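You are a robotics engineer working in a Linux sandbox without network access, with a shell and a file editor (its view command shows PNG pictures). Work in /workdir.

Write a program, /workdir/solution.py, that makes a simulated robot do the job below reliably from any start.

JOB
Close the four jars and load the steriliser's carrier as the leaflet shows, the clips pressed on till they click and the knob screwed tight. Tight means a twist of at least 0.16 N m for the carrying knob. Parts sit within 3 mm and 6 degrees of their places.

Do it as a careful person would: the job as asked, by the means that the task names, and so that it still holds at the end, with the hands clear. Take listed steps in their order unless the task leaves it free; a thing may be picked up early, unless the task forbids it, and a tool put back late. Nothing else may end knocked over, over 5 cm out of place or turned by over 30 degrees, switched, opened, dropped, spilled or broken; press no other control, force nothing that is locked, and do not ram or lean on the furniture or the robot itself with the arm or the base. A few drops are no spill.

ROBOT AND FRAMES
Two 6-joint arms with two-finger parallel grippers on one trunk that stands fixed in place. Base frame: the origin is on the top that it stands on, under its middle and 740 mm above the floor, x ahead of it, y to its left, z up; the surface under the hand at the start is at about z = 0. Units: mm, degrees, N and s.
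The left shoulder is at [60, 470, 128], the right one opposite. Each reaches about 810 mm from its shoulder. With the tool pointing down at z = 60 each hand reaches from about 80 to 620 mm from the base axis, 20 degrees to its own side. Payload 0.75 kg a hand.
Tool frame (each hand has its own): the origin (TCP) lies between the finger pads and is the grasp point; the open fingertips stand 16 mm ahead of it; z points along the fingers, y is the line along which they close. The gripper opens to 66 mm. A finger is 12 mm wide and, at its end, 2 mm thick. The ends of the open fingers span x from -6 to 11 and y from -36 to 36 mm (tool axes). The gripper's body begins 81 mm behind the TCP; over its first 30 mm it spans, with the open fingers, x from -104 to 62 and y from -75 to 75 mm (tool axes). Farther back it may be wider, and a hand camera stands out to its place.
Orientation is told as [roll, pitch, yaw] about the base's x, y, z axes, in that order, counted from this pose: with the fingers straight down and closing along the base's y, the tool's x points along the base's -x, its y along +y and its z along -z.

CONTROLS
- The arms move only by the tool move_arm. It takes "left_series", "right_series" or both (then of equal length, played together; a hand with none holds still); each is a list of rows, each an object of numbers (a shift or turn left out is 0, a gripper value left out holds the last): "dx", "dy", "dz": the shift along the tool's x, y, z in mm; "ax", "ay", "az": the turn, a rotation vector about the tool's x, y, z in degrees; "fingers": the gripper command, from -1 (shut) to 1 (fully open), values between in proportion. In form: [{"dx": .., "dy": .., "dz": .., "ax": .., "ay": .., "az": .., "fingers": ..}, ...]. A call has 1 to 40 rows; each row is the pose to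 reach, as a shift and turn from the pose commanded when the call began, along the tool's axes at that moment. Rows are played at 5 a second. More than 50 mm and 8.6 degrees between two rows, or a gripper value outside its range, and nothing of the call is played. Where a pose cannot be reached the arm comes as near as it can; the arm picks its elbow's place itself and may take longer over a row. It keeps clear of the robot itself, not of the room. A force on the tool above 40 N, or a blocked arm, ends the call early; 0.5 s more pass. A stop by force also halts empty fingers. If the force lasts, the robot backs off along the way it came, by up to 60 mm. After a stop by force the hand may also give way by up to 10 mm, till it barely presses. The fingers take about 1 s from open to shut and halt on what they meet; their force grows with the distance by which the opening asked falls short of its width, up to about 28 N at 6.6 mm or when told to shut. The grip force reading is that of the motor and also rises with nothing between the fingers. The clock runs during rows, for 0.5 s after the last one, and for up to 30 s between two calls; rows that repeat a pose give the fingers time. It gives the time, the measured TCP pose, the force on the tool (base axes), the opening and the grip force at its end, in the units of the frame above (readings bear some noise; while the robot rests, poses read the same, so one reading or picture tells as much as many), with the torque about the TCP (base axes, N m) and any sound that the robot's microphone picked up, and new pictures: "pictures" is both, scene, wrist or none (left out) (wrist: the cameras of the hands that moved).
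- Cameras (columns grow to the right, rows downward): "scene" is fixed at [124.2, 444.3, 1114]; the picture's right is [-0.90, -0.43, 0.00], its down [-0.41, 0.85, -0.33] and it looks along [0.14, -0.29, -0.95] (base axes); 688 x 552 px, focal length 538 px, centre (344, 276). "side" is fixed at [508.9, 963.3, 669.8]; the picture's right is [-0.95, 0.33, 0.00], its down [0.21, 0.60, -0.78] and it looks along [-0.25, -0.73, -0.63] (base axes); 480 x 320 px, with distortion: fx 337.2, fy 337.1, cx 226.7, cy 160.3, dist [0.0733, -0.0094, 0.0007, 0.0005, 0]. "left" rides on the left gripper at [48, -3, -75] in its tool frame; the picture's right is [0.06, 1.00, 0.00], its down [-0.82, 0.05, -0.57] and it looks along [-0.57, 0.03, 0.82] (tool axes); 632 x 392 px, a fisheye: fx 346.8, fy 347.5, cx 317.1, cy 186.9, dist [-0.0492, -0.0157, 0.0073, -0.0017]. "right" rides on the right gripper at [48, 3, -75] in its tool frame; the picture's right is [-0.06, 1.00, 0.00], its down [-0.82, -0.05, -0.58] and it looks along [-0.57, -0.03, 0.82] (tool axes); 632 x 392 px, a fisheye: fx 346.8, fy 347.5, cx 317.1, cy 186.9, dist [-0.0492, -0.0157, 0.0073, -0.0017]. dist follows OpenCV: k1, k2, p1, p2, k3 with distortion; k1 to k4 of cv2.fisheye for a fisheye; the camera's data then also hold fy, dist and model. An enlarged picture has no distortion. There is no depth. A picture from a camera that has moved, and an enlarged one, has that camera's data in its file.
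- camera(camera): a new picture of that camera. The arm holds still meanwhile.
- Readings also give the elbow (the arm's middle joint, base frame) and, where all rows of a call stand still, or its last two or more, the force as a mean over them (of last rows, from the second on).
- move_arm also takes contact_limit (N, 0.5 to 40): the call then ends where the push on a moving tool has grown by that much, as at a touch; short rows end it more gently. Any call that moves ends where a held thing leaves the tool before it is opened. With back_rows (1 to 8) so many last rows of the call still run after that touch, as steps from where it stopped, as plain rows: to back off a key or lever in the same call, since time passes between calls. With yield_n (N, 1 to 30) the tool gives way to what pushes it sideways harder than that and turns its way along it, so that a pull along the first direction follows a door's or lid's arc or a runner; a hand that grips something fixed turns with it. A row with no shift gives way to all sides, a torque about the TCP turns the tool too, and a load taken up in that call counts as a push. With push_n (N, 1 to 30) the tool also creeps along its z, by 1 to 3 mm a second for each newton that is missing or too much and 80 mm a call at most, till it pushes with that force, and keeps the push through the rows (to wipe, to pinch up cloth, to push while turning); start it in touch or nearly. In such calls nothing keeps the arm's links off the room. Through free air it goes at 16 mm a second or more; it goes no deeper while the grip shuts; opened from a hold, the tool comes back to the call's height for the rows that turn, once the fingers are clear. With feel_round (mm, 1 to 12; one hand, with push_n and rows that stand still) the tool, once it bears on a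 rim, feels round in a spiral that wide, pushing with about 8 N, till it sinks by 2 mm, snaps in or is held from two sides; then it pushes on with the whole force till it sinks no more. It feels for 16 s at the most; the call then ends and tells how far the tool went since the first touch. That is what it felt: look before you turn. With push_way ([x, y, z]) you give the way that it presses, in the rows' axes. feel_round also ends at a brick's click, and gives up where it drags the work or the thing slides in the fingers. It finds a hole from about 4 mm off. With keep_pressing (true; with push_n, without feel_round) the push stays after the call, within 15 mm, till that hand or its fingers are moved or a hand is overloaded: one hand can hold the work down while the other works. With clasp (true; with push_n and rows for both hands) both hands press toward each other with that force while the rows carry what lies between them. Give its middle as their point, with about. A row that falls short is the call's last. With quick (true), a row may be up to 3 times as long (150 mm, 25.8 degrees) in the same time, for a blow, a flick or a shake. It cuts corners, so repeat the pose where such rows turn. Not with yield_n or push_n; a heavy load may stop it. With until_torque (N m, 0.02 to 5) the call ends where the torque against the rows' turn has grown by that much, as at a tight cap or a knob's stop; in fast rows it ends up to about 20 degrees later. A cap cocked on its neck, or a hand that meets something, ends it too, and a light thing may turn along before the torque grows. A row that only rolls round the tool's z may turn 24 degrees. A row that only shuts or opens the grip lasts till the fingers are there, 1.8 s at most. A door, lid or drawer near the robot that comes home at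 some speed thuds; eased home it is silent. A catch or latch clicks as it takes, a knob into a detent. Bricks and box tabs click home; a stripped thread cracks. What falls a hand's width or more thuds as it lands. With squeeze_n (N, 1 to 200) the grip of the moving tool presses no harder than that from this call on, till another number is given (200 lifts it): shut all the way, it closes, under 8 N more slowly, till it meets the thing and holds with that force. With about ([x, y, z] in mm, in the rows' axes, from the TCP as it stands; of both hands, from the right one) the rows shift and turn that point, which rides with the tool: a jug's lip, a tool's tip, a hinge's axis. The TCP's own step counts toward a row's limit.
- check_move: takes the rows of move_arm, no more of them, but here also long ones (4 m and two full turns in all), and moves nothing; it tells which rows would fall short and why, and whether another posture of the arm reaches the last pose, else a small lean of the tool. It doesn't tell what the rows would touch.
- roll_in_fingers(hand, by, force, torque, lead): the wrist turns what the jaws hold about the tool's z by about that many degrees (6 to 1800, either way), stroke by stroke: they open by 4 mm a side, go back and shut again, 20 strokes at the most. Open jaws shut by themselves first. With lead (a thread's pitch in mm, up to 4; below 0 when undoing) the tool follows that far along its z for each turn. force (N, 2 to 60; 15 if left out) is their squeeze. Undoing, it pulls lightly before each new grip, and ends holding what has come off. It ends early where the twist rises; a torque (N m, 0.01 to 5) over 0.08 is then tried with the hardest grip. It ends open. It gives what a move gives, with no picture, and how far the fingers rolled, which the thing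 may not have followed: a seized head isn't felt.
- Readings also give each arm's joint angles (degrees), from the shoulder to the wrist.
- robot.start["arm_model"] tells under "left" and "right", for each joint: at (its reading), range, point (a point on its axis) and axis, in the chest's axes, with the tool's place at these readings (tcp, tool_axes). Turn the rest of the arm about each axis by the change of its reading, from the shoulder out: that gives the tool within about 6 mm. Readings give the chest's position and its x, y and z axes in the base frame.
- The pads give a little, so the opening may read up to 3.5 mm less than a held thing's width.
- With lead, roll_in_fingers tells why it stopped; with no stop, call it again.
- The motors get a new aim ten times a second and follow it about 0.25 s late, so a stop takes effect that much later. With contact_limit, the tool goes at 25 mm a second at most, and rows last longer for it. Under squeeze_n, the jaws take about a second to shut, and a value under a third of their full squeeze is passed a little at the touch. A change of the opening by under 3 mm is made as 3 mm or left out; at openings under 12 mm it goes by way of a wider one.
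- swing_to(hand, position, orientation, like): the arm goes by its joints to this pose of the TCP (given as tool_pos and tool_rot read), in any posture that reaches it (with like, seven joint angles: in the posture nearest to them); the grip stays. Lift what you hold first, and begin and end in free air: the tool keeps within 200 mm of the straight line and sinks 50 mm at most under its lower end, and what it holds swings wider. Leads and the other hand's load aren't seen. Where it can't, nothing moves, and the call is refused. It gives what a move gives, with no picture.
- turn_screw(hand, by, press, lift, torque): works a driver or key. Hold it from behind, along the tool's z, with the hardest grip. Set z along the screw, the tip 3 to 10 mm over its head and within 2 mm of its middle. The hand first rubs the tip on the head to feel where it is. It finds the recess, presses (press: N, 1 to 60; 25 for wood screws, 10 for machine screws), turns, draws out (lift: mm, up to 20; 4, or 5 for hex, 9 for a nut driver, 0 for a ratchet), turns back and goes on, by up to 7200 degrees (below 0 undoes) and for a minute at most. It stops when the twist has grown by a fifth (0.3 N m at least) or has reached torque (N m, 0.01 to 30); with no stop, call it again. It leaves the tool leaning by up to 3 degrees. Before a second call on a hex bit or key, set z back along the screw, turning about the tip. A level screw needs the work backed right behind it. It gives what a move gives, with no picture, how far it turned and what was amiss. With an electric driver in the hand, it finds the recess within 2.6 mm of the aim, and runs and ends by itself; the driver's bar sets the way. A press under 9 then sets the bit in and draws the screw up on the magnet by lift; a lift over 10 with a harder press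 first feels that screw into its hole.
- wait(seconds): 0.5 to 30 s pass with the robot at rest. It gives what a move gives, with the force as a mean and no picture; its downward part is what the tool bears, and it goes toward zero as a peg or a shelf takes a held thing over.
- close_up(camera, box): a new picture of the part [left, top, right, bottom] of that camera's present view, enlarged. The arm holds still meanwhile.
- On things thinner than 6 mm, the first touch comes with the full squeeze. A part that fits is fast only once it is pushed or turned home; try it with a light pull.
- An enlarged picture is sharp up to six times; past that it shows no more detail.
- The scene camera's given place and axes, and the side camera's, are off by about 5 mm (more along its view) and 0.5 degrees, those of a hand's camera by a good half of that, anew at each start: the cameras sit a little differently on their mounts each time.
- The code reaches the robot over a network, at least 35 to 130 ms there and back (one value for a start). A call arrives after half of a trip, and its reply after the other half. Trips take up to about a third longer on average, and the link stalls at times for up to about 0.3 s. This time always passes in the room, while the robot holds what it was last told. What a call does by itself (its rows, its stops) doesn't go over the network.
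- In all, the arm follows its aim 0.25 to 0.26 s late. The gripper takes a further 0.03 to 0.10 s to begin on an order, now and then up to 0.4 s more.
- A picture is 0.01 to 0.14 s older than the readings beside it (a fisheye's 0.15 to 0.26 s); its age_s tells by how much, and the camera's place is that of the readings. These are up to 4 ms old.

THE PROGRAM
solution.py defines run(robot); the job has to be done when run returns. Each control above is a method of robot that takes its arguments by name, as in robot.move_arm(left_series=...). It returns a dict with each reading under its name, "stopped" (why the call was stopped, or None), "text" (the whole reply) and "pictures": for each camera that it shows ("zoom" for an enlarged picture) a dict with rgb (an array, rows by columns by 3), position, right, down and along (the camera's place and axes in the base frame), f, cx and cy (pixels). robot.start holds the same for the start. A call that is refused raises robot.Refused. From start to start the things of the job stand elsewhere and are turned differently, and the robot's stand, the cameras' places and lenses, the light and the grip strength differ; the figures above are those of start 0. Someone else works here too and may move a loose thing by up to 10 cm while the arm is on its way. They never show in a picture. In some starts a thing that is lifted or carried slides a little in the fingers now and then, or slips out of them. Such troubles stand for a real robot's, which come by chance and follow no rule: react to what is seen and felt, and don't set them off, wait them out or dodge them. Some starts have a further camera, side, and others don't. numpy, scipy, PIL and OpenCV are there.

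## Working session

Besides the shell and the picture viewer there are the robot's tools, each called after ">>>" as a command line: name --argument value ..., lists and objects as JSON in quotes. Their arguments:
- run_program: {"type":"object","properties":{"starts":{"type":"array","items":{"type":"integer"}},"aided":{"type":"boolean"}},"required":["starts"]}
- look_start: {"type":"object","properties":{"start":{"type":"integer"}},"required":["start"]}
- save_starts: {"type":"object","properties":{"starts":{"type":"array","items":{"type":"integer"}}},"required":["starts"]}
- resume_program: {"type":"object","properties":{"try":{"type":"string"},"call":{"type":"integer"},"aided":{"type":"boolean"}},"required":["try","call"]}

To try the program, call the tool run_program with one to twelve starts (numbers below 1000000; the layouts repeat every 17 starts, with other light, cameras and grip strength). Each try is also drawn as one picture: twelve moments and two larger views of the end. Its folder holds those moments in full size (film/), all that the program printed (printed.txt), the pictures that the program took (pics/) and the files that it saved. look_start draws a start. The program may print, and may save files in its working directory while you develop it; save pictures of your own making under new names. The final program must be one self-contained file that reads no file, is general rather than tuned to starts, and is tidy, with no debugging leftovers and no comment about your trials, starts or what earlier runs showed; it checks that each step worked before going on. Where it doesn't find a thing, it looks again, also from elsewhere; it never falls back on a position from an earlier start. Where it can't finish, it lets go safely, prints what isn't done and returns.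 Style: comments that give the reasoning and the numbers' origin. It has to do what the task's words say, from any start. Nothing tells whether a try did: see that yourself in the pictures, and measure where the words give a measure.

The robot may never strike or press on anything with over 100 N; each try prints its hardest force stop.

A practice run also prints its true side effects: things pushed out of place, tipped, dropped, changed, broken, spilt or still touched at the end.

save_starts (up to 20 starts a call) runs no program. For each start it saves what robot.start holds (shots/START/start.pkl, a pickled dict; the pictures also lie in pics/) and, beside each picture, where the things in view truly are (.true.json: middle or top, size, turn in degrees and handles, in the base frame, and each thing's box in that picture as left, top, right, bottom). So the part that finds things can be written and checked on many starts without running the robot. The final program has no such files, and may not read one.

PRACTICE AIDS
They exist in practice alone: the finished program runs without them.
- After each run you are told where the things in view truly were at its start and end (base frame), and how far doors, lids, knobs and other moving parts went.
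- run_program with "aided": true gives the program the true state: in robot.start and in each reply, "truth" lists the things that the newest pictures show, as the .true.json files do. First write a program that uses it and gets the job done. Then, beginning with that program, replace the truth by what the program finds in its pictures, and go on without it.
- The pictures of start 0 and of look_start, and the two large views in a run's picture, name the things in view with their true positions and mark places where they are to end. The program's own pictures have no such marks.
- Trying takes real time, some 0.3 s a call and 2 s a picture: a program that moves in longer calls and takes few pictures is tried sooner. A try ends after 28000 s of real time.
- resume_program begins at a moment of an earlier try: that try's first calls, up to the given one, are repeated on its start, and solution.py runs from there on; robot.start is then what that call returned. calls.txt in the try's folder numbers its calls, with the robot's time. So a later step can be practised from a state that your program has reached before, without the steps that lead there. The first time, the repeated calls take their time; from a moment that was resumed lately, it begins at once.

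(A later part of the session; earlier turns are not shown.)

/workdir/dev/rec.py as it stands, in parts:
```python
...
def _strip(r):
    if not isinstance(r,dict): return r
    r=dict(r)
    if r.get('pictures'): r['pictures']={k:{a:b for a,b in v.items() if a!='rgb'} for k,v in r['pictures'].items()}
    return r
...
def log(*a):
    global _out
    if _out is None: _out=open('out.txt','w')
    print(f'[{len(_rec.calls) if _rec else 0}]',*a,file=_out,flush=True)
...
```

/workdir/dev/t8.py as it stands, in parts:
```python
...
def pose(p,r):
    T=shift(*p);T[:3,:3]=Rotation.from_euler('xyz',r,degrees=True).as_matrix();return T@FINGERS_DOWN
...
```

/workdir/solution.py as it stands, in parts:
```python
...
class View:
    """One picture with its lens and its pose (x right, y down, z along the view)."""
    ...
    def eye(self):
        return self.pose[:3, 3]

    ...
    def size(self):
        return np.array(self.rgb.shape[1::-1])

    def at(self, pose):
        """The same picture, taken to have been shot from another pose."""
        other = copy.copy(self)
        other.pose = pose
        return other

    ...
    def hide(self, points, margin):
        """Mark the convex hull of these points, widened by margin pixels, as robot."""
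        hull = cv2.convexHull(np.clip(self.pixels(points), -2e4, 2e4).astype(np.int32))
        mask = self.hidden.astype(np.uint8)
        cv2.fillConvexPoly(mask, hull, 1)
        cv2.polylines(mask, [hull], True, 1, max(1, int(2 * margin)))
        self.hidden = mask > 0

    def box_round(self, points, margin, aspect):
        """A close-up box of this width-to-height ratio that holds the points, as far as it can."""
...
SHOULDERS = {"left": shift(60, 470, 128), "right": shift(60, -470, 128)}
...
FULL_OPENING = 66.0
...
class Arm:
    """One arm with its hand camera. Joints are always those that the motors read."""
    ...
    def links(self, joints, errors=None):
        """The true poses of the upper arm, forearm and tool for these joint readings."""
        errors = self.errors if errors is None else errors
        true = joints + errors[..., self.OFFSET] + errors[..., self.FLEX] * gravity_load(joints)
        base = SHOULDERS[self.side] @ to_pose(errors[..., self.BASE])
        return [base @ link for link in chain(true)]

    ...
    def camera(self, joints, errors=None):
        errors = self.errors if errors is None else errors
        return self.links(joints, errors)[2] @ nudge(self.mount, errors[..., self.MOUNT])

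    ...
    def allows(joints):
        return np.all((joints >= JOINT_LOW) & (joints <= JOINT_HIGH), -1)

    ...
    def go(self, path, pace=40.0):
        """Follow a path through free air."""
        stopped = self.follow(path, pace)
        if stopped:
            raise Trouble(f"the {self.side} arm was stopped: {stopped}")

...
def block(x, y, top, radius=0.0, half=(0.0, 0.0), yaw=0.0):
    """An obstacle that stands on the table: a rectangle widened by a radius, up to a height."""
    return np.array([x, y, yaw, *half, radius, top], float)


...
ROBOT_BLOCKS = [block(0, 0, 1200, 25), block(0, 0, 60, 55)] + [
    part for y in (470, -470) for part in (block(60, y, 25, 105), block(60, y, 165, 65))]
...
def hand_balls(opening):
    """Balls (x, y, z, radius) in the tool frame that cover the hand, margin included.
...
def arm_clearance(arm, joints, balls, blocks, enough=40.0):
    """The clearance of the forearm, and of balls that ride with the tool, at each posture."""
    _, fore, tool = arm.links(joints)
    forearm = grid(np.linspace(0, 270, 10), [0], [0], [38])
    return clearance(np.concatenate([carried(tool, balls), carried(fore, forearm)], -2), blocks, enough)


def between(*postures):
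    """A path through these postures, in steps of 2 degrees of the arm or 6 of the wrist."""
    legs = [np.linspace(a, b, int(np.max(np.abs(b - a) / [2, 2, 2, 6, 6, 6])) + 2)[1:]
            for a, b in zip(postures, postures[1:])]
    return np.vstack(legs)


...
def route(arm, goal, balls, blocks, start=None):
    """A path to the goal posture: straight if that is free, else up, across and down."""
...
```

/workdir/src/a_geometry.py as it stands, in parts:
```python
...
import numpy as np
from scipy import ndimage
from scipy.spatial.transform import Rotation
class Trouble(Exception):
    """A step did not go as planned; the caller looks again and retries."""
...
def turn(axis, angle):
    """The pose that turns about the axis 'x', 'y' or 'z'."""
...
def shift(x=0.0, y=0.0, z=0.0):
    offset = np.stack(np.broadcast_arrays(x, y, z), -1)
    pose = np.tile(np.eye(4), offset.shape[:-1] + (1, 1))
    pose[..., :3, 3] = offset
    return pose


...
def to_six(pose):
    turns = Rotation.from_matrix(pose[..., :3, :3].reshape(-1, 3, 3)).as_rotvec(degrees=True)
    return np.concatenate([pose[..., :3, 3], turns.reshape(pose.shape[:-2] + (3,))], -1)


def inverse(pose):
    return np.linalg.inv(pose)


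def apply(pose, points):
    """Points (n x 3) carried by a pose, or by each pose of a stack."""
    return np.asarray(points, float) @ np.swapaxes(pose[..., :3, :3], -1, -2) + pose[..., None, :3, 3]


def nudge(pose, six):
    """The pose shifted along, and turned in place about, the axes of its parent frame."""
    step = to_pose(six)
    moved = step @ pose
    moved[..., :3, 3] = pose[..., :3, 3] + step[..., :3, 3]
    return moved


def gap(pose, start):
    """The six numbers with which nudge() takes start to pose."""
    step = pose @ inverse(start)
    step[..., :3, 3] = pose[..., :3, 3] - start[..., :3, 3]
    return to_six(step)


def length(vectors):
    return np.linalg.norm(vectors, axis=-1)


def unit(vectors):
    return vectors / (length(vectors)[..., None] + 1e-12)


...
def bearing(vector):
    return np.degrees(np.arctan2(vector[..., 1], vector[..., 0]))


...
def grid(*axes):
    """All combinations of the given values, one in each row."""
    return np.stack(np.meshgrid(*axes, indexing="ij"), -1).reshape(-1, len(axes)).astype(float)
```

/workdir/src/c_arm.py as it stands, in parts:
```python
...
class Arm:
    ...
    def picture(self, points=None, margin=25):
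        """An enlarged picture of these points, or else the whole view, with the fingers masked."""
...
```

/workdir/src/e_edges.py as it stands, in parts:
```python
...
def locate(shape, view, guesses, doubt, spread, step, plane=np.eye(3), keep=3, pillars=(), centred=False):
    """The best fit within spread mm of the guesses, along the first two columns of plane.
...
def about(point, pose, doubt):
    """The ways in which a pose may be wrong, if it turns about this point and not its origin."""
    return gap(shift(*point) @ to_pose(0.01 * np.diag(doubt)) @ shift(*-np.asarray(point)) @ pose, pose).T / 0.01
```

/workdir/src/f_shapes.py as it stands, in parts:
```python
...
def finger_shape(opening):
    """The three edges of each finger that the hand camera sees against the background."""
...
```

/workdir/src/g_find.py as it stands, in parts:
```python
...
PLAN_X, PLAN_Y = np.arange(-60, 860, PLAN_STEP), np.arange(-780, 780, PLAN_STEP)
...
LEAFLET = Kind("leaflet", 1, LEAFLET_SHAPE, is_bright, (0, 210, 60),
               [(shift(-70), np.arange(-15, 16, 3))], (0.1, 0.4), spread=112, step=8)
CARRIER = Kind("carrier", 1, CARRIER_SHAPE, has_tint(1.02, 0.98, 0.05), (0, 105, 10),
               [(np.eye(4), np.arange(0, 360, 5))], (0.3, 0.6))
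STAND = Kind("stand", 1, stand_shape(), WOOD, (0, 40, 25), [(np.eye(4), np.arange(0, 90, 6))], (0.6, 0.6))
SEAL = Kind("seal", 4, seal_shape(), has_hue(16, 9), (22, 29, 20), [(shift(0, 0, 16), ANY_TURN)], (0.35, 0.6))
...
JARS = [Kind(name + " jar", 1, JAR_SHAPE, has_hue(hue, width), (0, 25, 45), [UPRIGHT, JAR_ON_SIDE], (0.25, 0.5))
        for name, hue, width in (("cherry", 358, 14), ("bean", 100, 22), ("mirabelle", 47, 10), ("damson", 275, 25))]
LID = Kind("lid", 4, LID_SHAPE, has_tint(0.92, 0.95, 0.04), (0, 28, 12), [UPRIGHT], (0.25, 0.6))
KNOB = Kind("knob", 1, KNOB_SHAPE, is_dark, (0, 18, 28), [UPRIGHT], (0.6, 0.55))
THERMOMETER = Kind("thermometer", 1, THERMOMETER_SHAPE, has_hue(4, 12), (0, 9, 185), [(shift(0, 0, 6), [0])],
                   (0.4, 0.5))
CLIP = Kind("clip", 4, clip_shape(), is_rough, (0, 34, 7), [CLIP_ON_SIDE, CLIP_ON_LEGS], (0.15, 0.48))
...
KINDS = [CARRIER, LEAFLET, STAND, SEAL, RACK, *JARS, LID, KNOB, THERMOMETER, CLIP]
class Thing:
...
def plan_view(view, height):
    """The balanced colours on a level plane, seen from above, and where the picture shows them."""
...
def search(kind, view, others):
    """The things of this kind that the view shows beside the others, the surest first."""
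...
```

```bash
cd /workdir; cat > src/h_bench.py <<'E'
# ---------------------------------------------------------------------------------------------
# What stands where, and where the arms truly are
# ---------------------------------------------------------------------------------------------

OPEN_HAND = hand_balls(FULL_OPENING)
FAR_WALL = block(1000, 0, 2000, 0, (150, 2000))


def levelled(pose):
    """The pose set upright on the table."""
    return shift(*pose[:2, 3]) @ turn("z", bearing(pose[:3, 0]))


def viewpoints(arm, point, distances, slants, blocks):
    """The postures from which the hand camera sees the point, just beyond the fingertips."""
    around, slant, roll, distance = grid(np.arange(0, 360, 30), slants, np.arange(0, 360, 45), distances).T
    cameras = (shift(*point) @ turn("z", around) @ turn("y", slant) @ turn("z", roll)
               @ shift(0, 0, distance) @ turn("x", 169))
    postures = arm.solve(cameras @ inverse(arm.mount))
    postures = postures[arm.allows(postures) & (np.abs(postures[:, 3]) < 70) & (postures[:, 4] > 25)]
    return postures[arm_clearance(arm, postures, OPEN_HAND, blocks) > 30]


class Calibration:
    """Finds an arm's errors from hand pictures of its own fingers and of the empty carrier."""

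    VIEWS = 9
    MODEL_ERROR = [0.25, 0.25, 0.25, 0.05, 0.05, 0.05]  # what the chain leaves unexplained

    def __init__(self, arm, carrier):
        self.arm, self.carrier = arm, carrier
        self.doubt = np.diag(arm.SPREAD)    # its columns are the ways in which the errors may be off
        self.fingers = None

    @staticmethod
    def sighting(view, fit, floor):
        """A fit as the camera sees it, and the matrix that turns a miss into standard deviations."""
        axes = np.kron(np.eye(2), view.pose[:3, :3])
        covariance = np.linalg.inv(axes.T @ fit.weight @ axes + 1e-4 * np.eye(6)) + np.diag(np.square(floor))
        return inverse(view.pose) @ fit.pose, np.linalg.cholesky(np.linalg.inv(covariance)).T

    def best_postures(self, blocks):
        """Pick, one by one, the views that tell the most about the errors."""
        arm = self.arm
        postures = viewpoints(arm, self.carrier[:3, 3] + [0, 0, 30], [260, 330], [10, 25, 40], blocks)
        seen = [inverse(arm.camera(postures, arm.errors + 0.01 * way)) @ self.carrier for way in (0, *self.doubt)]
        slopes = np.stack([gap(pose, seen[0]) / 0.01 / self.MODEL_ERROR for pose in seen[1:]], -1)
        gains, known, chosen = np.swapaxes(slopes, 1, 2) @ slopes, np.eye(24), []
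        for _ in range(self.VIEWS):
            chosen.append(np.argmax(np.linalg.slogdet(known + gains)[1]))
            known = known + gains[chosen[-1]]
            gains[chosen[-1]] = 0
        return sorted(postures[chosen], key=lambda joints: joints[5])

    def see_fingers(self, views):
        arm = self.arm
        views = [view.at(arm.mount) for view in views]
        for view in views:
            view.hidden = np.zeros_like(view.hidden)
        fit = Fit(finger_shape(FULL_OPENING), views, np.eye(4), about(arm.mount[:3, 3], np.eye(4), arm.SPREAD[arm.MOUNT]),
                  widths=(25, 18, 12, 8, 6, 4, 3, 2, 1.5, 1.5))
        if fit.score < 0.6:
            raise Trouble(f"the {arm.side} camera does not make out its fingers")
        self.fingers = self.sighting(views[0], fit, [0.1] * 6)

    def see_carrier(self, joints, view):
        """The carrier as this view shows it, searched for wherever the errors may yet put it."""
        view = view.at(self.arm.camera(joints))
        errors = self.arm.errors + np.random.default_rng(0).normal(size=(80, 24)) @ self.doubt.T
        guesses = view.pose @ inverse(self.arm.camera(joints, errors)) @ self.carrier
        loose, across = [20, 20, 20, 3, 3, 3], view.pose[:3, :3]
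        fit = locate(CARRIER_SHAPE, view, guesses, loose, 12, 3, across)
        closer = [nudge(fit.pose, [*(depth * across[:, 2]), 0, 0, 0]) for depth in (0, -3, 3, -6, 6)]
        fit = locate(CARRIER_SHAPE, view, closer, loose, 4, 1, across, keep=2)
        log('cal',self.arm.side,round(fit.score,2),round(fit.seen,2))  # DEV
        return [(joints, *self.sighting(view, fit, self.MODEL_ERROR))] if fit.score > 0.74 else []

    def solve(self, sightings):
        """Fit the errors to the sightings, and tell how many of these agree with the result."""
        arm = self.arm
        joints, seen, scales = map(np.array, zip(*sightings))

        def misses(amounts):
            errors = arm.USUAL + arm.SPREAD * amounts
            carrier = scales @ gap(inverse(arm.camera(joints, errors)) @ self.carrier, seen)[..., None]
            fingers = self.fingers[1] @ gap(inverse(nudge(arm.mount, errors[arm.MOUNT])), self.fingers[0])
            return np.concatenate([carrier.ravel(), fingers, amounts])

        result = optimize.least_squares(misses, (arm.errors - arm.USUAL) / arm.SPREAD, loss="soft_l1", f_scale=2)
        arm.errors = arm.USUAL + arm.SPREAD * result.x
        self.doubt = arm.SPREAD[:, None] * np.linalg.cholesky(np.linalg.inv(result.jac.T @ result.jac))
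        log('cal miss',length(result.fun[:-30].reshape(-1, 6)))  # DEV
        return np.sum(length(result.fun[:-30].reshape(-1, 6)) < 8)

    def run(self, blocks):
        arm, shots, sightings = self.arm, [], []
        outline = apply(self.carrier, np.vstack([grid([-88, 88], [-88, 88], [0]), [0, 0, STUD_TOP]]))
        for posture in self.best_postures(blocks):
            arm.go(route(arm, posture, OPEN_HAND, blocks))
            shots.append((arm.joints, arm.picture(outline, 35)))
        self.see_fingers([arm.lens] + [view for _, view in shots[::2]])
        for shot in shots:
            sightings += self.see_carrier(*shot)
            if sightings:
                self.solve(sightings)
        # The first views were searched with little to go by, so all are looked at once more.
        sightings = [sighting for shot in shots for sighting in self.see_carrier(*shot)]
        if len(sightings) < 7 or self.solve(sightings) < 7:
            raise Trouble(f"the {arm.side} camera's views of the carrier do not agree")


class Bench:
    """The arms, the scene camera and all that is known about the things on the table."""

    def __init__(self, robot):
        self.robot = robot
        self.arms = [Arm(robot, "left"), Arm(robot, "right")]
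        self.scene = View(robot.start["pictures"]["scene"])
        self.things = []
        self.table = None   # where on the plan there is room to set something down

    def all(self, *kinds):
        return [thing for thing in self.things if thing.kind in kinds]

    def blocks(self, *leave_out):
        # Until everything has been found, anything as tall as the thermometer may stand anywhere.
        unknown = [] if self.all(THERMOMETER) and self.all(LEAFLET) else [block(400, 0, 195, 0, (300, 700))]
        return [*ROBOT_BLOCKS, FAR_WALL, *unknown,
                *(part for thing in self.things if thing not in leave_out for part in thing.blocks())]

    # ----- clearing the view

    def fold(self, arm, waist=None):
        """Draw the arm in over its own foot, out of the other's way."""
        folded = np.array([arm.joints[0], -35, 112, 0, 103, 0])
        if np.abs(arm.joints - folded)[1:3].max() > 25:
            arm.go(route(arm, folded, OPEN_HAND, self.blocks()))
        if waist is not None:
            arm.go(between(arm.joints, np.array([arm.joints[0], *folded[1:]]), np.array([waist, *folded[1:]])))

    def stand_back(self, arm):
        """Swing the arm behind the table, where it hides the least from the scene camera."""
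        waist = np.copysign(155, SHOULDERS[arm.side][1, 3])
        if abs(arm.joints[0] - waist) > 5:
            self.fold(arm, waist)
            arm.go([[waist, -15, 100, 0, 95, 0]])

    def come_forward(self, arm):
        if abs(arm.joints[0]) > 140:
            arm.go([[arm.joints[0], -35, 112, 0, 103, 0], [0, -35, 112, 0, 103, 0]])

    # ----- the scene camera

    def without_robot(self, view):
        view.hide(grid([-45, 45], [-45, 45], [0, 60]), 2)
        for arm in self.arms:
            upper, fore, tool = arm.links(arm.joints)
            for link, corners in ((SHOULDERS[arm.side], grid([-80, 80], [-80, 80], [-128, -40])),
                                  (upper, grid([-25, 25], [-40, 40], [0, 300])),
                                  (upper, grid([-20, 90], [-50, 50], [265, 335])),
                                  (fore, grid([0, 300], [-25, 25], [-25, 25])),
                                  (tool, grid([-100, 55], [-25, 25], [-135, -80])),
                                  (tool, grid([-30, 30], [-70, 70], [-200, -60])),
                                  (tool, grid([-15, 15], [-1, 1], [-60, 16]) * [1, arm.opening / 2 + 10, 1])):
                view.hide(apply(link, corners), 2)
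        return view

    def close_up(self, points):
        box = self.scene.box_round(points, 8, self.scene.size[0] / self.scene.size[1])
        shot = self.robot.close_up(camera="scene", box=box)["pictures"]["zoom"]
        return self.without_robot(View(shot).at(self.scene.pose))

    def overview(self):
        """The scene picture three times enlarged, pieced together from nine close-ups."""
        whole = self.robot.camera(camera="scene")["pictures"]["scene"]
        (width, height), centre = self.scene.size, 3 * self.scene.centre
        canvas = np.zeros((3 * height, 3 * width, 3), np.uint8)
        for left, top in itertools.product(*(np.linspace(0, size * 2 // 3, 3, dtype=int) for size in (width, height))):
            box = [int(v) for v in (left, top, min(width, left + width // 3 + 1), top + height // 3)]
            tile = View(self.robot.close_up(camera="scene", box=box)["pictures"]["zoom"])
            # Each close-up has its own exposure, which would leave edges at the seams.
            gain = whole["rgb"][box[1]:box[3], box[0]:box[2]].mean() / tile.rgb.mean()
            zoom = 3 * self.scene.focal[0] / tile.focal[0]
            cv2.warpAffine((tile.rgb * gain).clip(0, 255).astype(np.uint8),
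                           np.column_stack([zoom * np.eye(2), centre - zoom * tile.centre]),
                           canvas.shape[1::-1], canvas, cv2.INTER_LINEAR, cv2.BORDER_TRANSPARENT)
        view = View(dict(whole, rgb=canvas, f=3 * self.scene.focal[0], fy=3 * self.scene.focal[1], cx=centre[0], cy=centre[1]))
        return self.without_robot(view.at(self.scene.pose))

    def measure_carrier(self, rough):
        """The empty carrier's exact pose. Since it stands level, it also shows the scene camera's error."""
        view = self.close_up(rough.points)
        fit = locate(CARRIER_SHAPE, view, [nudge(rough.pose, [0, 0, z, 0, 0, yaw])
                                           for z in (0, -8, 8) for yaw in (0, -2, 2)], [8, 8, 10, 0.7, 0.7, 5], 4, 0.8)
        # Only the tube tells one quarter turn from another.
        fit = max((Fit(CARRIER_SHAPE, [view], fit.pose @ turn("z", quarter), [2, 2, 5, 0.5, 0.5, 2])
                   for quarter in (0, 90, 180, 270)), key=lambda fit: fit.score)
        log('scene carrier',to_six(fit.pose),fit.score)  # DEV
        if fit.score < 0.7:
            raise Trouble("the carrier is not clearly seen")
        self.scene.pose = levelled(fit.pose) @ inverse(fit.pose) @ self.scene.pose
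        return Thing(CARRIER, levelled(fit.pose))

    # ----- finding everything

    def missing(self):
        return [kind for kind in KINDS if len(self.all(kind)) < kind.count]

    def add_from(self, view):
        for kind in self.missing():
            self.things += search(kind, view, self.things)[:kind.count - len(self.all(kind))]

    def look_around(self, unseen):
        """Search with the hand cameras for what is missing, first where the scene camera saw least."""
        spots = grid([120, 330, 540], np.arange(-600, 601, 200), [0])
        blind = ndimage.uniform_filter(unseen.astype(float), 100)
        blind = blind[np.searchsorted(PLAN_X, spots[:, 0]), np.searchsorted(PLAN_Y, spots[:, 1])]
        for spot in spots[np.argsort(-blind)]:
            if not self.missing():
                break
            arm, other = self.arms[::1 if spot[1] >= 0 else -1]
            postures = viewpoints(arm, spot, [330, 400], [0, 15, 30], self.blocks())
            if len(postures):
                self.come_forward(arm)
                self.fold(other)
                steepest = np.argmax(unit(arm.camera(postures)[:, :3, 3] - spot)[:, 2] - np.abs(postures[:, 5]) / 2000)
                arm.go(route(arm, postures[steepest], OPEN_HAND, self.blocks()))
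                self.add_from(arm.picture())
                log('look_around',spot,[k.name for k in self.missing()])  # DEV

    def set_up(self):
        """Find the things and calibrate both arms."""
        for arm in self.arms:
            self.stand_back(arm)
        view = self.overview()
        rough = search(CARRIER, view, [])
        if not rough:
            raise Trouble("the carrier is not seen")
        self.things = [self.measure_carrier(rough[0])]
        view = view.at(self.scene.pose)
        view.layers = {}
        self.add_from(view)
        SAVE['overview']=view.rgb;SAVE['scene_pose']=view.pose;log('missing',[k.name for k in self.missing()])  # DEV
        for arm in self.arms:
            self.come_forward(arm)
            Calibration(arm, self.things[0].pose).run(self.blocks())
            self.fold(arm)
        self.look_around(~plan_view(view, 0)[1])


E
sed -i 's/^from scipy import ndimage$/from scipy import ndimage, optimize/' src/a_geometry.py
sed -i 's/np.arange(0, 360, 5))\], (0.3, 0.6))/np.arange(0, 90, 3))], (0.3, 0.5))/' src/g_find.py
cat > dev/e6.py <<'E'
def run(robot):
    b=Bench(robot);b.set_up();SAVE['errors']={a.side:a.errors for a in b.arms};SAVE['things']=[(t.kind.name,t.pose) for t in b.things];SAVE['looks']=[]
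    for a in b.arms: log(a.errors)
    for t in b.things: log(t.kind.name,to_six(t.pose),[round(float(length(t.pose[:2,3]-SHOULDERS[s][:2,3]))) for s in SHOULDERS])
    rng=np.random.default_rng(int(robot.start['left_tool_pos'][0]*10))
    for k,n in ((JARS[rng.integers(4)],3),(JARS[3],2),(LID,3),(SEAL,3),(CLIP,5),(KNOB,3),(THERMOMETER,3)):
        ts=b.all(k)
        if not ts: continue
        t=min(ts,key=lambda t:min(length(t.pose[:2,3]-SHOULDERS[s][:2,3]) for s in SHOULDERS));a,o=b.arms[::1 if t.pose[1,3]>0 else -1];b.fold(o)
        Q=viewpoints(a,t.middle,[150,180] if k is not THERMOMETER else [230,260],[10,30,50,65] if k is not THERMOMETER else [45,60,75],b.blocks())
        if not len(Q): continue
        Q=Q[np.abs(Q[:,5])<100]
        for q in Q[rng.permutation(len(Q))[:n]]:
            try: a.go(route(a,q,OPEN_HAND,b.blocks()))
            except Trouble as e: log(e);continue
            v=a.picture(t.points,35);SAVE['looks'].append((k.name,t.pose,v.__dict__))
    for a in b.arms: b.fold(a)
E
cat src/[a-h]_*.py dev/e6.py dev/rec.py > solution.py; python3 -c "import solution"; rm -rf runs/008* runs/009* runs/01[0-2]*
```

```text
(no output)
```

>>> run_program --starts '[17,18,21,22,26,27,30,31]' --aided true

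```text
start 17: the program ran to its end; ended at 375 s after 166 calls; force stops 0; side effects: none; picture: runs/014_start17/film.png
truly, at the start (base frame, mm): jar carrier middle [374.0, 45.0, 74.0], turned -92.0 degrees; cherry jar middle [193.0, 301.0, 41.0], turned -99.0 degrees; rubber seal middle [223.0, -137.0, 18.0], turned 178.0 degrees; glass lid middle [552.0, 182.0, 9.0], turned 3.0 degrees; bean jar middle [488.0, 333.0, 41.0], turned 152.0 degrees; rubber seal middle [220.0, -221.0, 18.0], turned 178.0 degrees; glass lid middle [178.0, 41.0, 9.0], turned 155.0 degrees; mirabelle jar middle [474.0, 588.0, 41.0], turned 169.0 degrees; rubber seal middle [217.0, -305.0, 18.0], turned 178.0 degrees; glass lid middle [425.0, 451.0, 9.0], turned 24.0 degrees; damson jar middle [554.0, 74.0, 41.0], turned 128.0 degrees; rubber seal middle [214.0, -389.0, 18.0], turned 178.0 degrees; glass lid middle [209.0, 419.0, 9.0], turned 134.0 degrees; preserving thermometer middle [573.0, -157.0, 98.0], turned -92.0 degrees; spring clip middle [649.0, -237.0, 7.0], turned 86.0 degrees; spring clip middle [551.0, -19.0, 7.0], turned -44.0 degrees
truly, at the end (base frame, mm): jar carrier middle [374.0, 45.0, 74.0], turned -92.0 degrees; cherry jar middle [193.0, 301.0, 41.0], turned -99.0 degrees; rubber seal middle [223.0, -137.0, 18.0], turned 178.0 degrees; glass lid middle [552.0, 182.0, 9.0], turned 3.0 degrees; bean jar middle [488.0, 333.0, 41.0], turned 152.0 degrees; rubber seal middle [220.0, -221.0, 18.0], turned 178.0 degrees; glass lid middle [178.0, 41.0, 9.0], turned 155.0 degrees; mirabelle jar middle [474.0, 588.0, 41.0], turned 169.0 degrees; rubber seal middle [217.0, -305.0, 18.0], turned 178.0 degrees; glass lid middle [425.0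, 451.0, 9.0], turned 24.0 degrees; damson jar middle [554.0, 74.0, 41.0], turned 128.0 degrees; rubber seal middle [214.0, -389.0, 18.0], turned 178.0 degrees; glass lid middle [209.0, 419.0, 9.0], turned 134.0 degrees; preserving thermometer middle [573.0, -157.0, 98.0], turned -92.0 degrees; spring clip middle [649.0, -237.0, 7.0], turned 86.0 degrees; spring clip middle [551.0, -19.0, 7.0], turned -44.0 degrees

start 18: the program did not end by itself; ended at 29 s after 21 calls; force stops 0; side effects: none; picture: runs/014_start18/film.png
truly, at the start (base frame, mm): jar carrier middle [189.0, 20.0, 74.0], turned 168.0 degrees; cherry jar middle [491.0, 249.0, 41.0], turned 135.0 degrees; rubber seal middle [246.0, -193.0, 18.0], turned 180.0 degrees; glass lid middle [432.0, 152.0, 9.0], turned 85.0 degrees; bean jar middle [441.0, 21.0, 41.0], turned -140.0 degrees; rubber seal middle [246.0, -277.0, 18.0], turned 180.0 degrees; glass lid middle [45.0, 261.0, 9.0], turned -31.0 degrees; mirabelle jar middle [262.0, 522.0, 41.0], turned -23.0 degrees; rubber seal middle [245.0, -361.0, 18.0], turned 180.0 degrees; glass lid middle [184.0, 273.0, 9.0], turned 97.0 degrees; damson jar middle [480.0, 412.0, 41.0], turned 40.0 degrees; rubber seal middle [245.0, -445.0, 18.0], turned 180.0 degrees; glass lid middle [347.0, 314.0, 9.0], turned -41.0 degrees; preserving thermometer middle [568.0, -118.0, 98.0], turned -87.0 degrees; spring clip middle [77.0, -177.0, 7.0], turned -4.0 degrees; spring clip middle [454.0, -484.0, 7.0], turned 175.0 degrees
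truly, at the end (base frame, mm): jar carrier middle [189.0, 20.0, 74.0], turned 168.0 degrees; cherry jar middle [491.0, 249.0, 41.0], turned 135.0 degrees; rubber seal middle [246.0, -193.0, 18.0], turned 180.0 degrees; glass lid middle [432.0, 152.0, 9.0], turned 85.0 degrees; bean jar middle [441.0, 21.0, 41.0], turned -140.0 degrees; rubber seal middle [246.0, -277.0, 18.0], turned 180.0 degrees; glass lid middle [45.0, 261.0, 9.0], turned -31.0 degrees; mirabelle jar middle [262.0, 522.0, 41.0], turned -23.0 degrees; rubber seal middle [245.0, -361.0, 18.0], turned 180.0 degrees; glass lid middle [184.0, 273.0, 9.0], turned 97.0 degrees; damson jar middle [480.0, 412.0, 41.0], turned 40.0 degrees; rubber seal middle [245.0, -445.0, 18.0], turned 180.0 degrees; glass lid middle [347.0, 314.0, 9.0], turned -41.0 degrees; preserving thermometer middle [568.0, -118.0, 98.0], turned -87.0 degrees; spring clip middle [77.0, -177.0, 7.0], turned -4.0 degrees; spring clip middle [454.0, -484.0, 7.0], turned 175.0 degrees

start 21: the program did not end by itself; ended at 28 s after 21 calls; force stops 0; side effects: none; picture: runs/014_start21/film.png
truly, at the start (base frame, mm): jar carrier middle [372.0, 97.0, 74.0], turned -96.0 degrees; cherry jar middle [141.0, 320.0, 41.0], turned -96.0 degrees; rubber seal middle [301.0, -118.0, 18.0], turned -179.0 degrees; glass lid middle [186.0, 31.0, 9.0], turned -58.0 degrees; bean jar middle [453.0, 310.0, 41.0], turned -170.0 degrees; rubber seal middle [302.0, -202.0, 18.0], turned -179.0 degrees; glass lid middle [326.0, 317.0, 9.0], turned -81.0 degrees; mirabelle jar middle [471.0, 407.0, 41.0], turned 145.0 degrees; rubber seal middle [303.0, -286.0, 18.0], turned -179.0 degrees; glass lid middle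 [222.0, 476.0, 9.0], turned -133.0 degrees; damson jar middle [642.0, -10.0, 41.0], turned -17.0 degrees; rubber seal middle [304.0, -370.0, 18.0], turned -179.0 degrees; glass lid middle [350.0, 433.0, 9.0], turned -136.0 degrees; preserving thermometer middle [610.0, -116.0, 98.0], turned -108.0 degrees; spring clip middle [203.0, -296.0, 7.0], turned 111.0 degrees; spring clip middle [493.0, -152.0, 7.0], turned 17.0 degrees
truly, at the end (base frame, mm): jar carrier middle [372.0, 97.0, 74.0], turned -96.0 degrees; cherry jar middle [141.0, 320.0, 41.0], turned -96.0 degrees; rubber seal middle [301.0, -118.0, 18.0], turned -179.0 degrees; glass lid middle [186.0, 31.0, 9.0], turned -58.0 degrees; bean jar middle [453.0, 310.0, 41.0], turned -170.0 degrees; rubber seal middle [302.0, -202.0, 18.0], turned -179.0 degrees; glass lid middle [326.0, 317.0, 9.0], turned -81.0 degrees; mirabelle jar middle [471.0, 407.0, 41.0], turned 145.0 degrees; rubber seal middle [303.0, -286.0, 18.0], turned -179.0 degrees; glass lid middle [222.0, 476.0, 9.0], turned -133.0 degrees; damson jar middle [642.0, -10.0, 41.0], turned -17.0 degrees; rubber seal middle [304.0, -370.0, 18.0], turned -179.0 degrees; glass lid middle [350.0, 433.0, 9.0], turned -136.0 degrees; preserving thermometer middle [610.0, -116.0, 98.0], turned -108.0 degrees; spring clip middle [203.0, -296.0, 7.0], turned 111.0 degrees; spring clip middle [493.0, -152.0, 7.0], turned 17.0 degrees

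start 22: the program ran to its end; ended at 366 s after 163 calls; force stops 0; side effects: none; picture: runs/014_start22/film.png
truly, at the start (base frame, mm): jar carrier middle [368.0, 65.0, 74.0], turned -84.0 degrees; cherry jar middle [150.0, 674.0, 25.0], turned 165.0 degrees; rubber seal middle [280.0, -137.0, 18.0], turned 179.0 degrees; glass lid middle [620.0, 37.0, 9.0], turned 156.0 degrees; bean jar middle [351.0, 425.0, 41.0], turned -17.0 degrees; rubber seal middle [279.0, -221.0, 18.0], turned 179.0 degrees; glass lid middle [319.0, 269.0, 9.0], turned 84.0 degrees; mirabelle jar middle [422.0, 273.0, 41.0], turned -107.0 degrees; rubber seal middle [278.0, -305.0, 18.0], turned 179.0 degrees; glass lid middle [462.0, 365.0, 9.0], turned 61.0 degrees; damson jar middle [222.0, 353.0, 41.0], turned -132.0 degrees; rubber seal middle [276.0, -389.0, 18.0], turned 179.0 degrees; glass lid middle [461.0, 597.0, 9.0], turned -166.0 degrees; preserving thermometer middle [548.0, -176.0, 98.0], turned -104.0 degrees; spring clip middle [605.0, -65.0, 7.0], turned 58.0 degrees; spring clip middle [412.0, -146.0, 7.0], turned -123.0 degrees
truly, at the end (base frame, mm): jar carrier middle [368.0, 65.0, 74.0], turned -84.0 degrees; cherry jar middle [150.0, 674.0, 25.0], turned 165.0 degrees; rubber seal middle [280.0, -137.0, 18.0], turned 179.0 degrees; glass lid middle [620.0, 37.0, 9.0], turned 156.0 degrees; bean jar middle [351.0, 425.0, 41.0], turned -17.0 degrees; rubber seal middle [279.0, -221.0, 18.0], turned 179.0 degrees; glass lid middle [319.0, 269.0, 9.0], turned 84.0 degrees; mirabelle jar middle [422.0, 273.0, 41.0], turned -107.0 degrees; rubber seal middle [278.0, -305.0, 18.0], turned 179.0 degrees; glass lid middle [462.0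, 365.0, 9.0], turned 61.0 degrees; damson jar middle [222.0, 353.0, 41.0], turned -132.0 degrees; rubber seal middle [276.0, -389.0, 18.0], turned 179.0 degrees; glass lid middle [461.0, 597.0, 9.0], turned -166.0 degrees; preserving thermometer middle [548.0, -176.0, 98.0], turned -104.0 degrees; spring clip middle [605.0, -65.0, 7.0], turned 58.0 degrees; spring clip middle [412.0, -146.0, 7.0], turned -123.0 degrees

start 26: the program ran to its end; ended at 273 s after 122 calls; force stops 0; side effects: none; picture: runs/014_start26/film.png
truly, at the start (base frame, mm): jar carrier middle [390.0, 50.0, 74.0], turned -90.0 degrees; cherry jar middle [424.0, 514.0, 41.0], turned -162.0 degrees; rubber seal middle [197.0, -14.0, 18.0], turned 176.0 degrees; glass lid middle [312.0, 224.0, 9.0], turned -161.0 degrees; bean jar middle [148.0, 192.0, 41.0], turned -8.0 degrees; rubber seal middle [191.0, -97.0, 18.0], turned 176.0 degrees; glass lid middle [514.0, 219.0, 9.0], turned -99.0 degrees; mirabelle jar middle [518.0, 326.0, 41.0], turned 26.0 degrees; rubber seal middle [185.0, -181.0, 18.0], turned 176.0 degrees; glass lid middle [206.0, 99.0, 9.0], turned -119.0 degrees; damson jar middle [361.0, 337.0, 41.0], turned -62.0 degrees; rubber seal middle [180.0, -265.0, 18.0], turned 176.0 degrees; glass lid middle [526.0, 462.0, 9.0], turned 52.0 degrees; preserving thermometer middle [555.0, -122.0, 98.0], turned -101.0 degrees; spring clip middle [618.0, 49.0, 7.0], turned -179.0 degrees; spring clip middle [644.0, -17.0, 7.0], turned 5.0 degrees
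truly, at the end (base frame, mm): jar carrier middle [390.0, 50.0, 74.0], turned -90.0 degrees; cherry jar middle [424.0, 514.0, 41.0], turned -162.0 degrees; rubber seal middle [197.0, -14.0, 18.0], turned 176.0 degrees; glass lid middle [312.0, 224.0, 9.0], turned -161.0 degrees; bean jar middle [148.0, 192.0, 41.0], turned -8.0 degrees; rubber seal middle [191.0, -97.0, 18.0], turned 176.0 degrees; glass lid middle [514.0, 219.0, 9.0], turned -99.0 degrees; mirabelle jar middle [456.0, 345.0, 41.0], turned 27.0 degrees; rubber seal middle [185.0, -181.0, 18.0], turned 176.0 degrees; glass lid middle [206.0, 99.0, 9.0], turned -119.0 degrees; damson jar middle [361.0, 337.0, 41.0], turned -62.0 degrees; rubber seal middle [180.0, -265.0, 18.0], turned 176.0 degrees; glass lid middle [526.0, 462.0, 9.0], turned 52.0 degrees; preserving thermometer middle [555.0, -122.0, 98.0], turned -101.0 degrees; spring clip middle [618.0, 49.0, 7.0], turned -179.0 degrees; spring clip middle [644.0, -17.0, 7.0], turned 5.0 degrees

start 27: the program did not end by itself; ended at 49 s after 22 calls; force stops 0; side effects: none; picture: runs/014_start27/film.png
truly, at the start (base frame, mm): jar carrier middle [340.0, 0.0, 74.0], turned -90.0 degrees; cherry jar middle [364.0, 402.0, 41.0], turned 56.0 degrees; rubber seal middle [243.0, -190.0, 18.0], turned 178.0 degrees; glass lid middle [162.0, 120.0, 9.0], turned 128.0 degrees; bean jar middle [141.0, 217.0, 41.0], turned 41.0 degrees; rubber seal middle [241.0, -274.0, 18.0], turned 178.0 degrees; glass lid middle [308.0, 555.0, 9.0], turned 176.0 degrees; mirabelle jar middle [479.0, 512.0, 41.0], turned 149.0 degrees; rubber seal middle [238.0, -358.0, 18.0], turned 178.0 degrees; glass lid middle [415.0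, 209.0, 9.0], turned -156.0 degrees; damson jar middle [514.0, -41.0, 41.0], turned -107.0 degrees; rubber seal middle [236.0, -442.0, 18.0], turned 178.0 degrees; glass lid middle [162.0, 340.0, 9.0], turned 170.0 degrees; preserving thermometer middle [357.0, -196.0, 98.0], turned -107.0 degrees; spring clip middle [87.0, -129.0, 7.0], turned 161.0 degrees; spring clip middle [410.0, -314.0, 7.0], turned -117.0 degrees
truly, at the end (base frame, mm): jar carrier middle [340.0, 0.0, 74.0], turned -90.0 degrees; cherry jar middle [364.0, 402.0, 41.0], turned 56.0 degrees; rubber seal middle [243.0, -190.0, 18.0], turned 178.0 degrees; glass lid middle [162.0, 120.0, 9.0], turned 128.0 degrees; bean jar middle [141.0, 217.0, 41.0], turned 41.0 degrees; rubber seal middle [241.0, -274.0, 18.0], turned 178.0 degrees; glass lid middle [308.0, 555.0, 9.0], turned 176.0 degrees; mirabelle jar middle [479.0, 512.0, 41.0], turned 149.0 degrees; rubber seal middle [238.0, -358.0, 18.0], turned 178.0 degrees; glass lid middle [415.0, 209.0, 9.0], turned -156.0 degrees; damson jar middle [514.0, -41.0, 41.0], turned -107.0 degrees; rubber seal middle [236.0, -442.0, 18.0], turned 178.0 degrees; glass lid middle [162.0, 340.0, 9.0], turned 170.0 degrees; preserving thermometer middle [357.0, -196.0, 98.0], turned -107.0 degrees; spring clip middle [87.0, -129.0, 7.0], turned 161.0 degrees; spring clip middle [410.0, -314.0, 7.0], turned -117.0 degrees

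start 30: the program ran to its end; ended at 263 s after 120 calls; force stops 0; side effects: none; picture: runs/014_start30/film.png
truly, at the start (base frame, mm): jar carrier middle [390.0, 50.0, 74.0], turned -90.0 degrees; cherry jar middle [442.0, 525.0, 41.0], turned -126.0 degrees; rubber seal middle [270.0, -117.0, 18.0], turned -177.0 degrees; glass lid middle [428.0, 320.0, 9.0], turned 131.0 degrees; bean jar middle [428.0, 222.0, 41.0], turned -35.0 degrees; rubber seal middle [274.0, -201.0, 18.0], turned -177.0 degrees; glass lid middle [202.0, 509.0, 9.0], turned -125.0 degrees; mirabelle jar middle [129.0, 240.0, 41.0], turned 91.0 degrees; rubber seal middle [278.0, -285.0, 18.0], turned -177.0 degrees; glass lid middle [301.0, 302.0, 9.0], turned 179.0 degrees; damson jar middle [426.0, 415.0, 41.0], turned -84.0 degrees; rubber seal middle [282.0, -369.0, 18.0], turned -177.0 degrees; glass lid middle [222.0, 197.0, 9.0], turned 167.0 degrees; preserving thermometer middle [396.0, -172.0, 98.0], turned -99.0 degrees; spring clip middle [650.0, -128.0, 7.0], turned -135.0 degrees; spring clip middle [600.0, 12.0, 7.0], turned -116.0 degrees
truly, at the end (base frame, mm): jar carrier middle [390.0, 50.0, 74.0], turned -90.0 degrees; cherry jar middle [442.0, 525.0, 41.0], turned -126.0 degrees; rubber seal middle [270.0, -117.0, 18.0], turned -177.0 degrees; glass lid middle [428.0, 320.0, 9.0], turned 131.0 degrees; bean jar middle [428.0, 222.0, 41.0], turned -35.0 degrees; rubber seal middle [274.0, -201.0, 18.0], turned -177.0 degrees; glass lid middle [202.0, 509.0, 9.0], turned -125.0 degrees; mirabelle jar middle [129.0, 240.0, 41.0], turned 91.0 degrees; rubber seal middle [278.0, -285.0, 18.0], turned -177.0 degrees; glass lid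 middle [301.0, 302.0, 9.0], turned 179.0 degrees; damson jar middle [426.0, 415.0, 41.0], turned -84.0 degrees; rubber seal middle [282.0, -369.0, 18.0], turned -177.0 degrees; glass lid middle [222.0, 197.0, 9.0], turned 167.0 degrees; preserving thermometer middle [396.0, -172.0, 98.0], turned -99.0 degrees; spring clip middle [650.0, -128.0, 7.0], turned -135.0 degrees; spring clip middle [600.0, 12.0, 7.0], turned -116.0 degrees

start 31: the program ran to its end; ended at 148 s after 66 calls; force stops 1, the hardest at 40 N; side effects: none; picture: runs/014_start31/film.png
truly, at the start (base frame, mm): jar carrier middle [327.0, -4.0, 74.0], turned -93.0 degrees; cherry jar middle [54.0, 149.0, 41.0], turned 1.0 degrees; rubber seal middle [240.0, -174.0, 18.0], turned 180.0 degrees; glass lid middle [433.0, 244.0, 9.0], turned -58.0 degrees; bean jar middle [344.0, 197.0, 41.0], turned -10.0 degrees; rubber seal middle [240.0, -258.0, 18.0], turned 180.0 degrees; glass lid middle [269.0, 406.0, 9.0], turned -175.0 degrees; mirabelle jar middle [467.0, 469.0, 41.0], turned -119.0 degrees; rubber seal middle [240.0, -342.0, 18.0], turned 180.0 degrees; glass lid middle [83.0, 331.0, 9.0], turned -11.0 degrees; damson jar middle [316.0, 320.0, 41.0], turned 19.0 degrees; rubber seal middle [240.0, -426.0, 18.0], turned 180.0 degrees; glass lid middle [255.0, 199.0, 9.0], turned -150.0 degrees; preserving thermometer middle [347.0, -281.0, 98.0], turned -86.0 degrees; spring clip middle [597.0, -32.0, 7.0], turned 7.0 degrees; spring clip middle [73.0, -163.0, 7.0], turned -157.0 degrees
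truly, at the end (base frame, mm): jar carrier middle [327.0, -4.0, 74.0], turned -93.0 degrees; cherry jar middle [54.0, 149.0, 41.0], turned 1.0 degrees; rubber seal middle [240.0, -174.0, 18.0], turned 180.0 degrees; glass lid middle [433.0, 244.0, 9.0], turned -58.0 degrees; bean jar middle [344.0, 197.0, 41.0], turned -10.0 degrees; rubber seal middle [240.0, -258.0, 18.0], turned 180.0 degrees; glass lid middle [269.0, 406.0, 9.0], turned -175.0 degrees; mirabelle jar middle [467.0, 469.0, 41.0], turned -119.0 degrees; rubber seal middle [240.0, -342.0, 18.0], turned 180.0 degrees; glass lid middle [83.0, 331.0, 9.0], turned -11.0 degrees; damson jar middle [316.0, 320.0, 41.0], turned 19.0 degrees; rubber seal middle [240.0, -426.0, 18.0], turned 180.0 degrees; glass lid middle [255.0, 199.0, 9.0], turned -150.0 degrees; preserving thermometer middle [347.0, -281.0, 98.0], turned -86.0 degrees; spring clip middle [597.0, -32.0, 7.0], turned 7.0 degrees; spring clip middle [73.0, -163.0, 7.0], turned -157.0 degrees
ND, blocks))
    ~~~~~~^^^^^^^^^^^^^^^^^^^^^^^^^^^^^^^^^^^^^^^^
  File "solution.py", line 451, in go
    raise Trouble(f"the {self.side} arm was stopped: {stopped}")
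<run_path>.Trouble: the right arm was stopped: stopped in row 10 (right hand): the force on the tool passed its limit at 40 N (the readings are from after the stop) (hand on the other arm); the commanded pose is now the measured one
```

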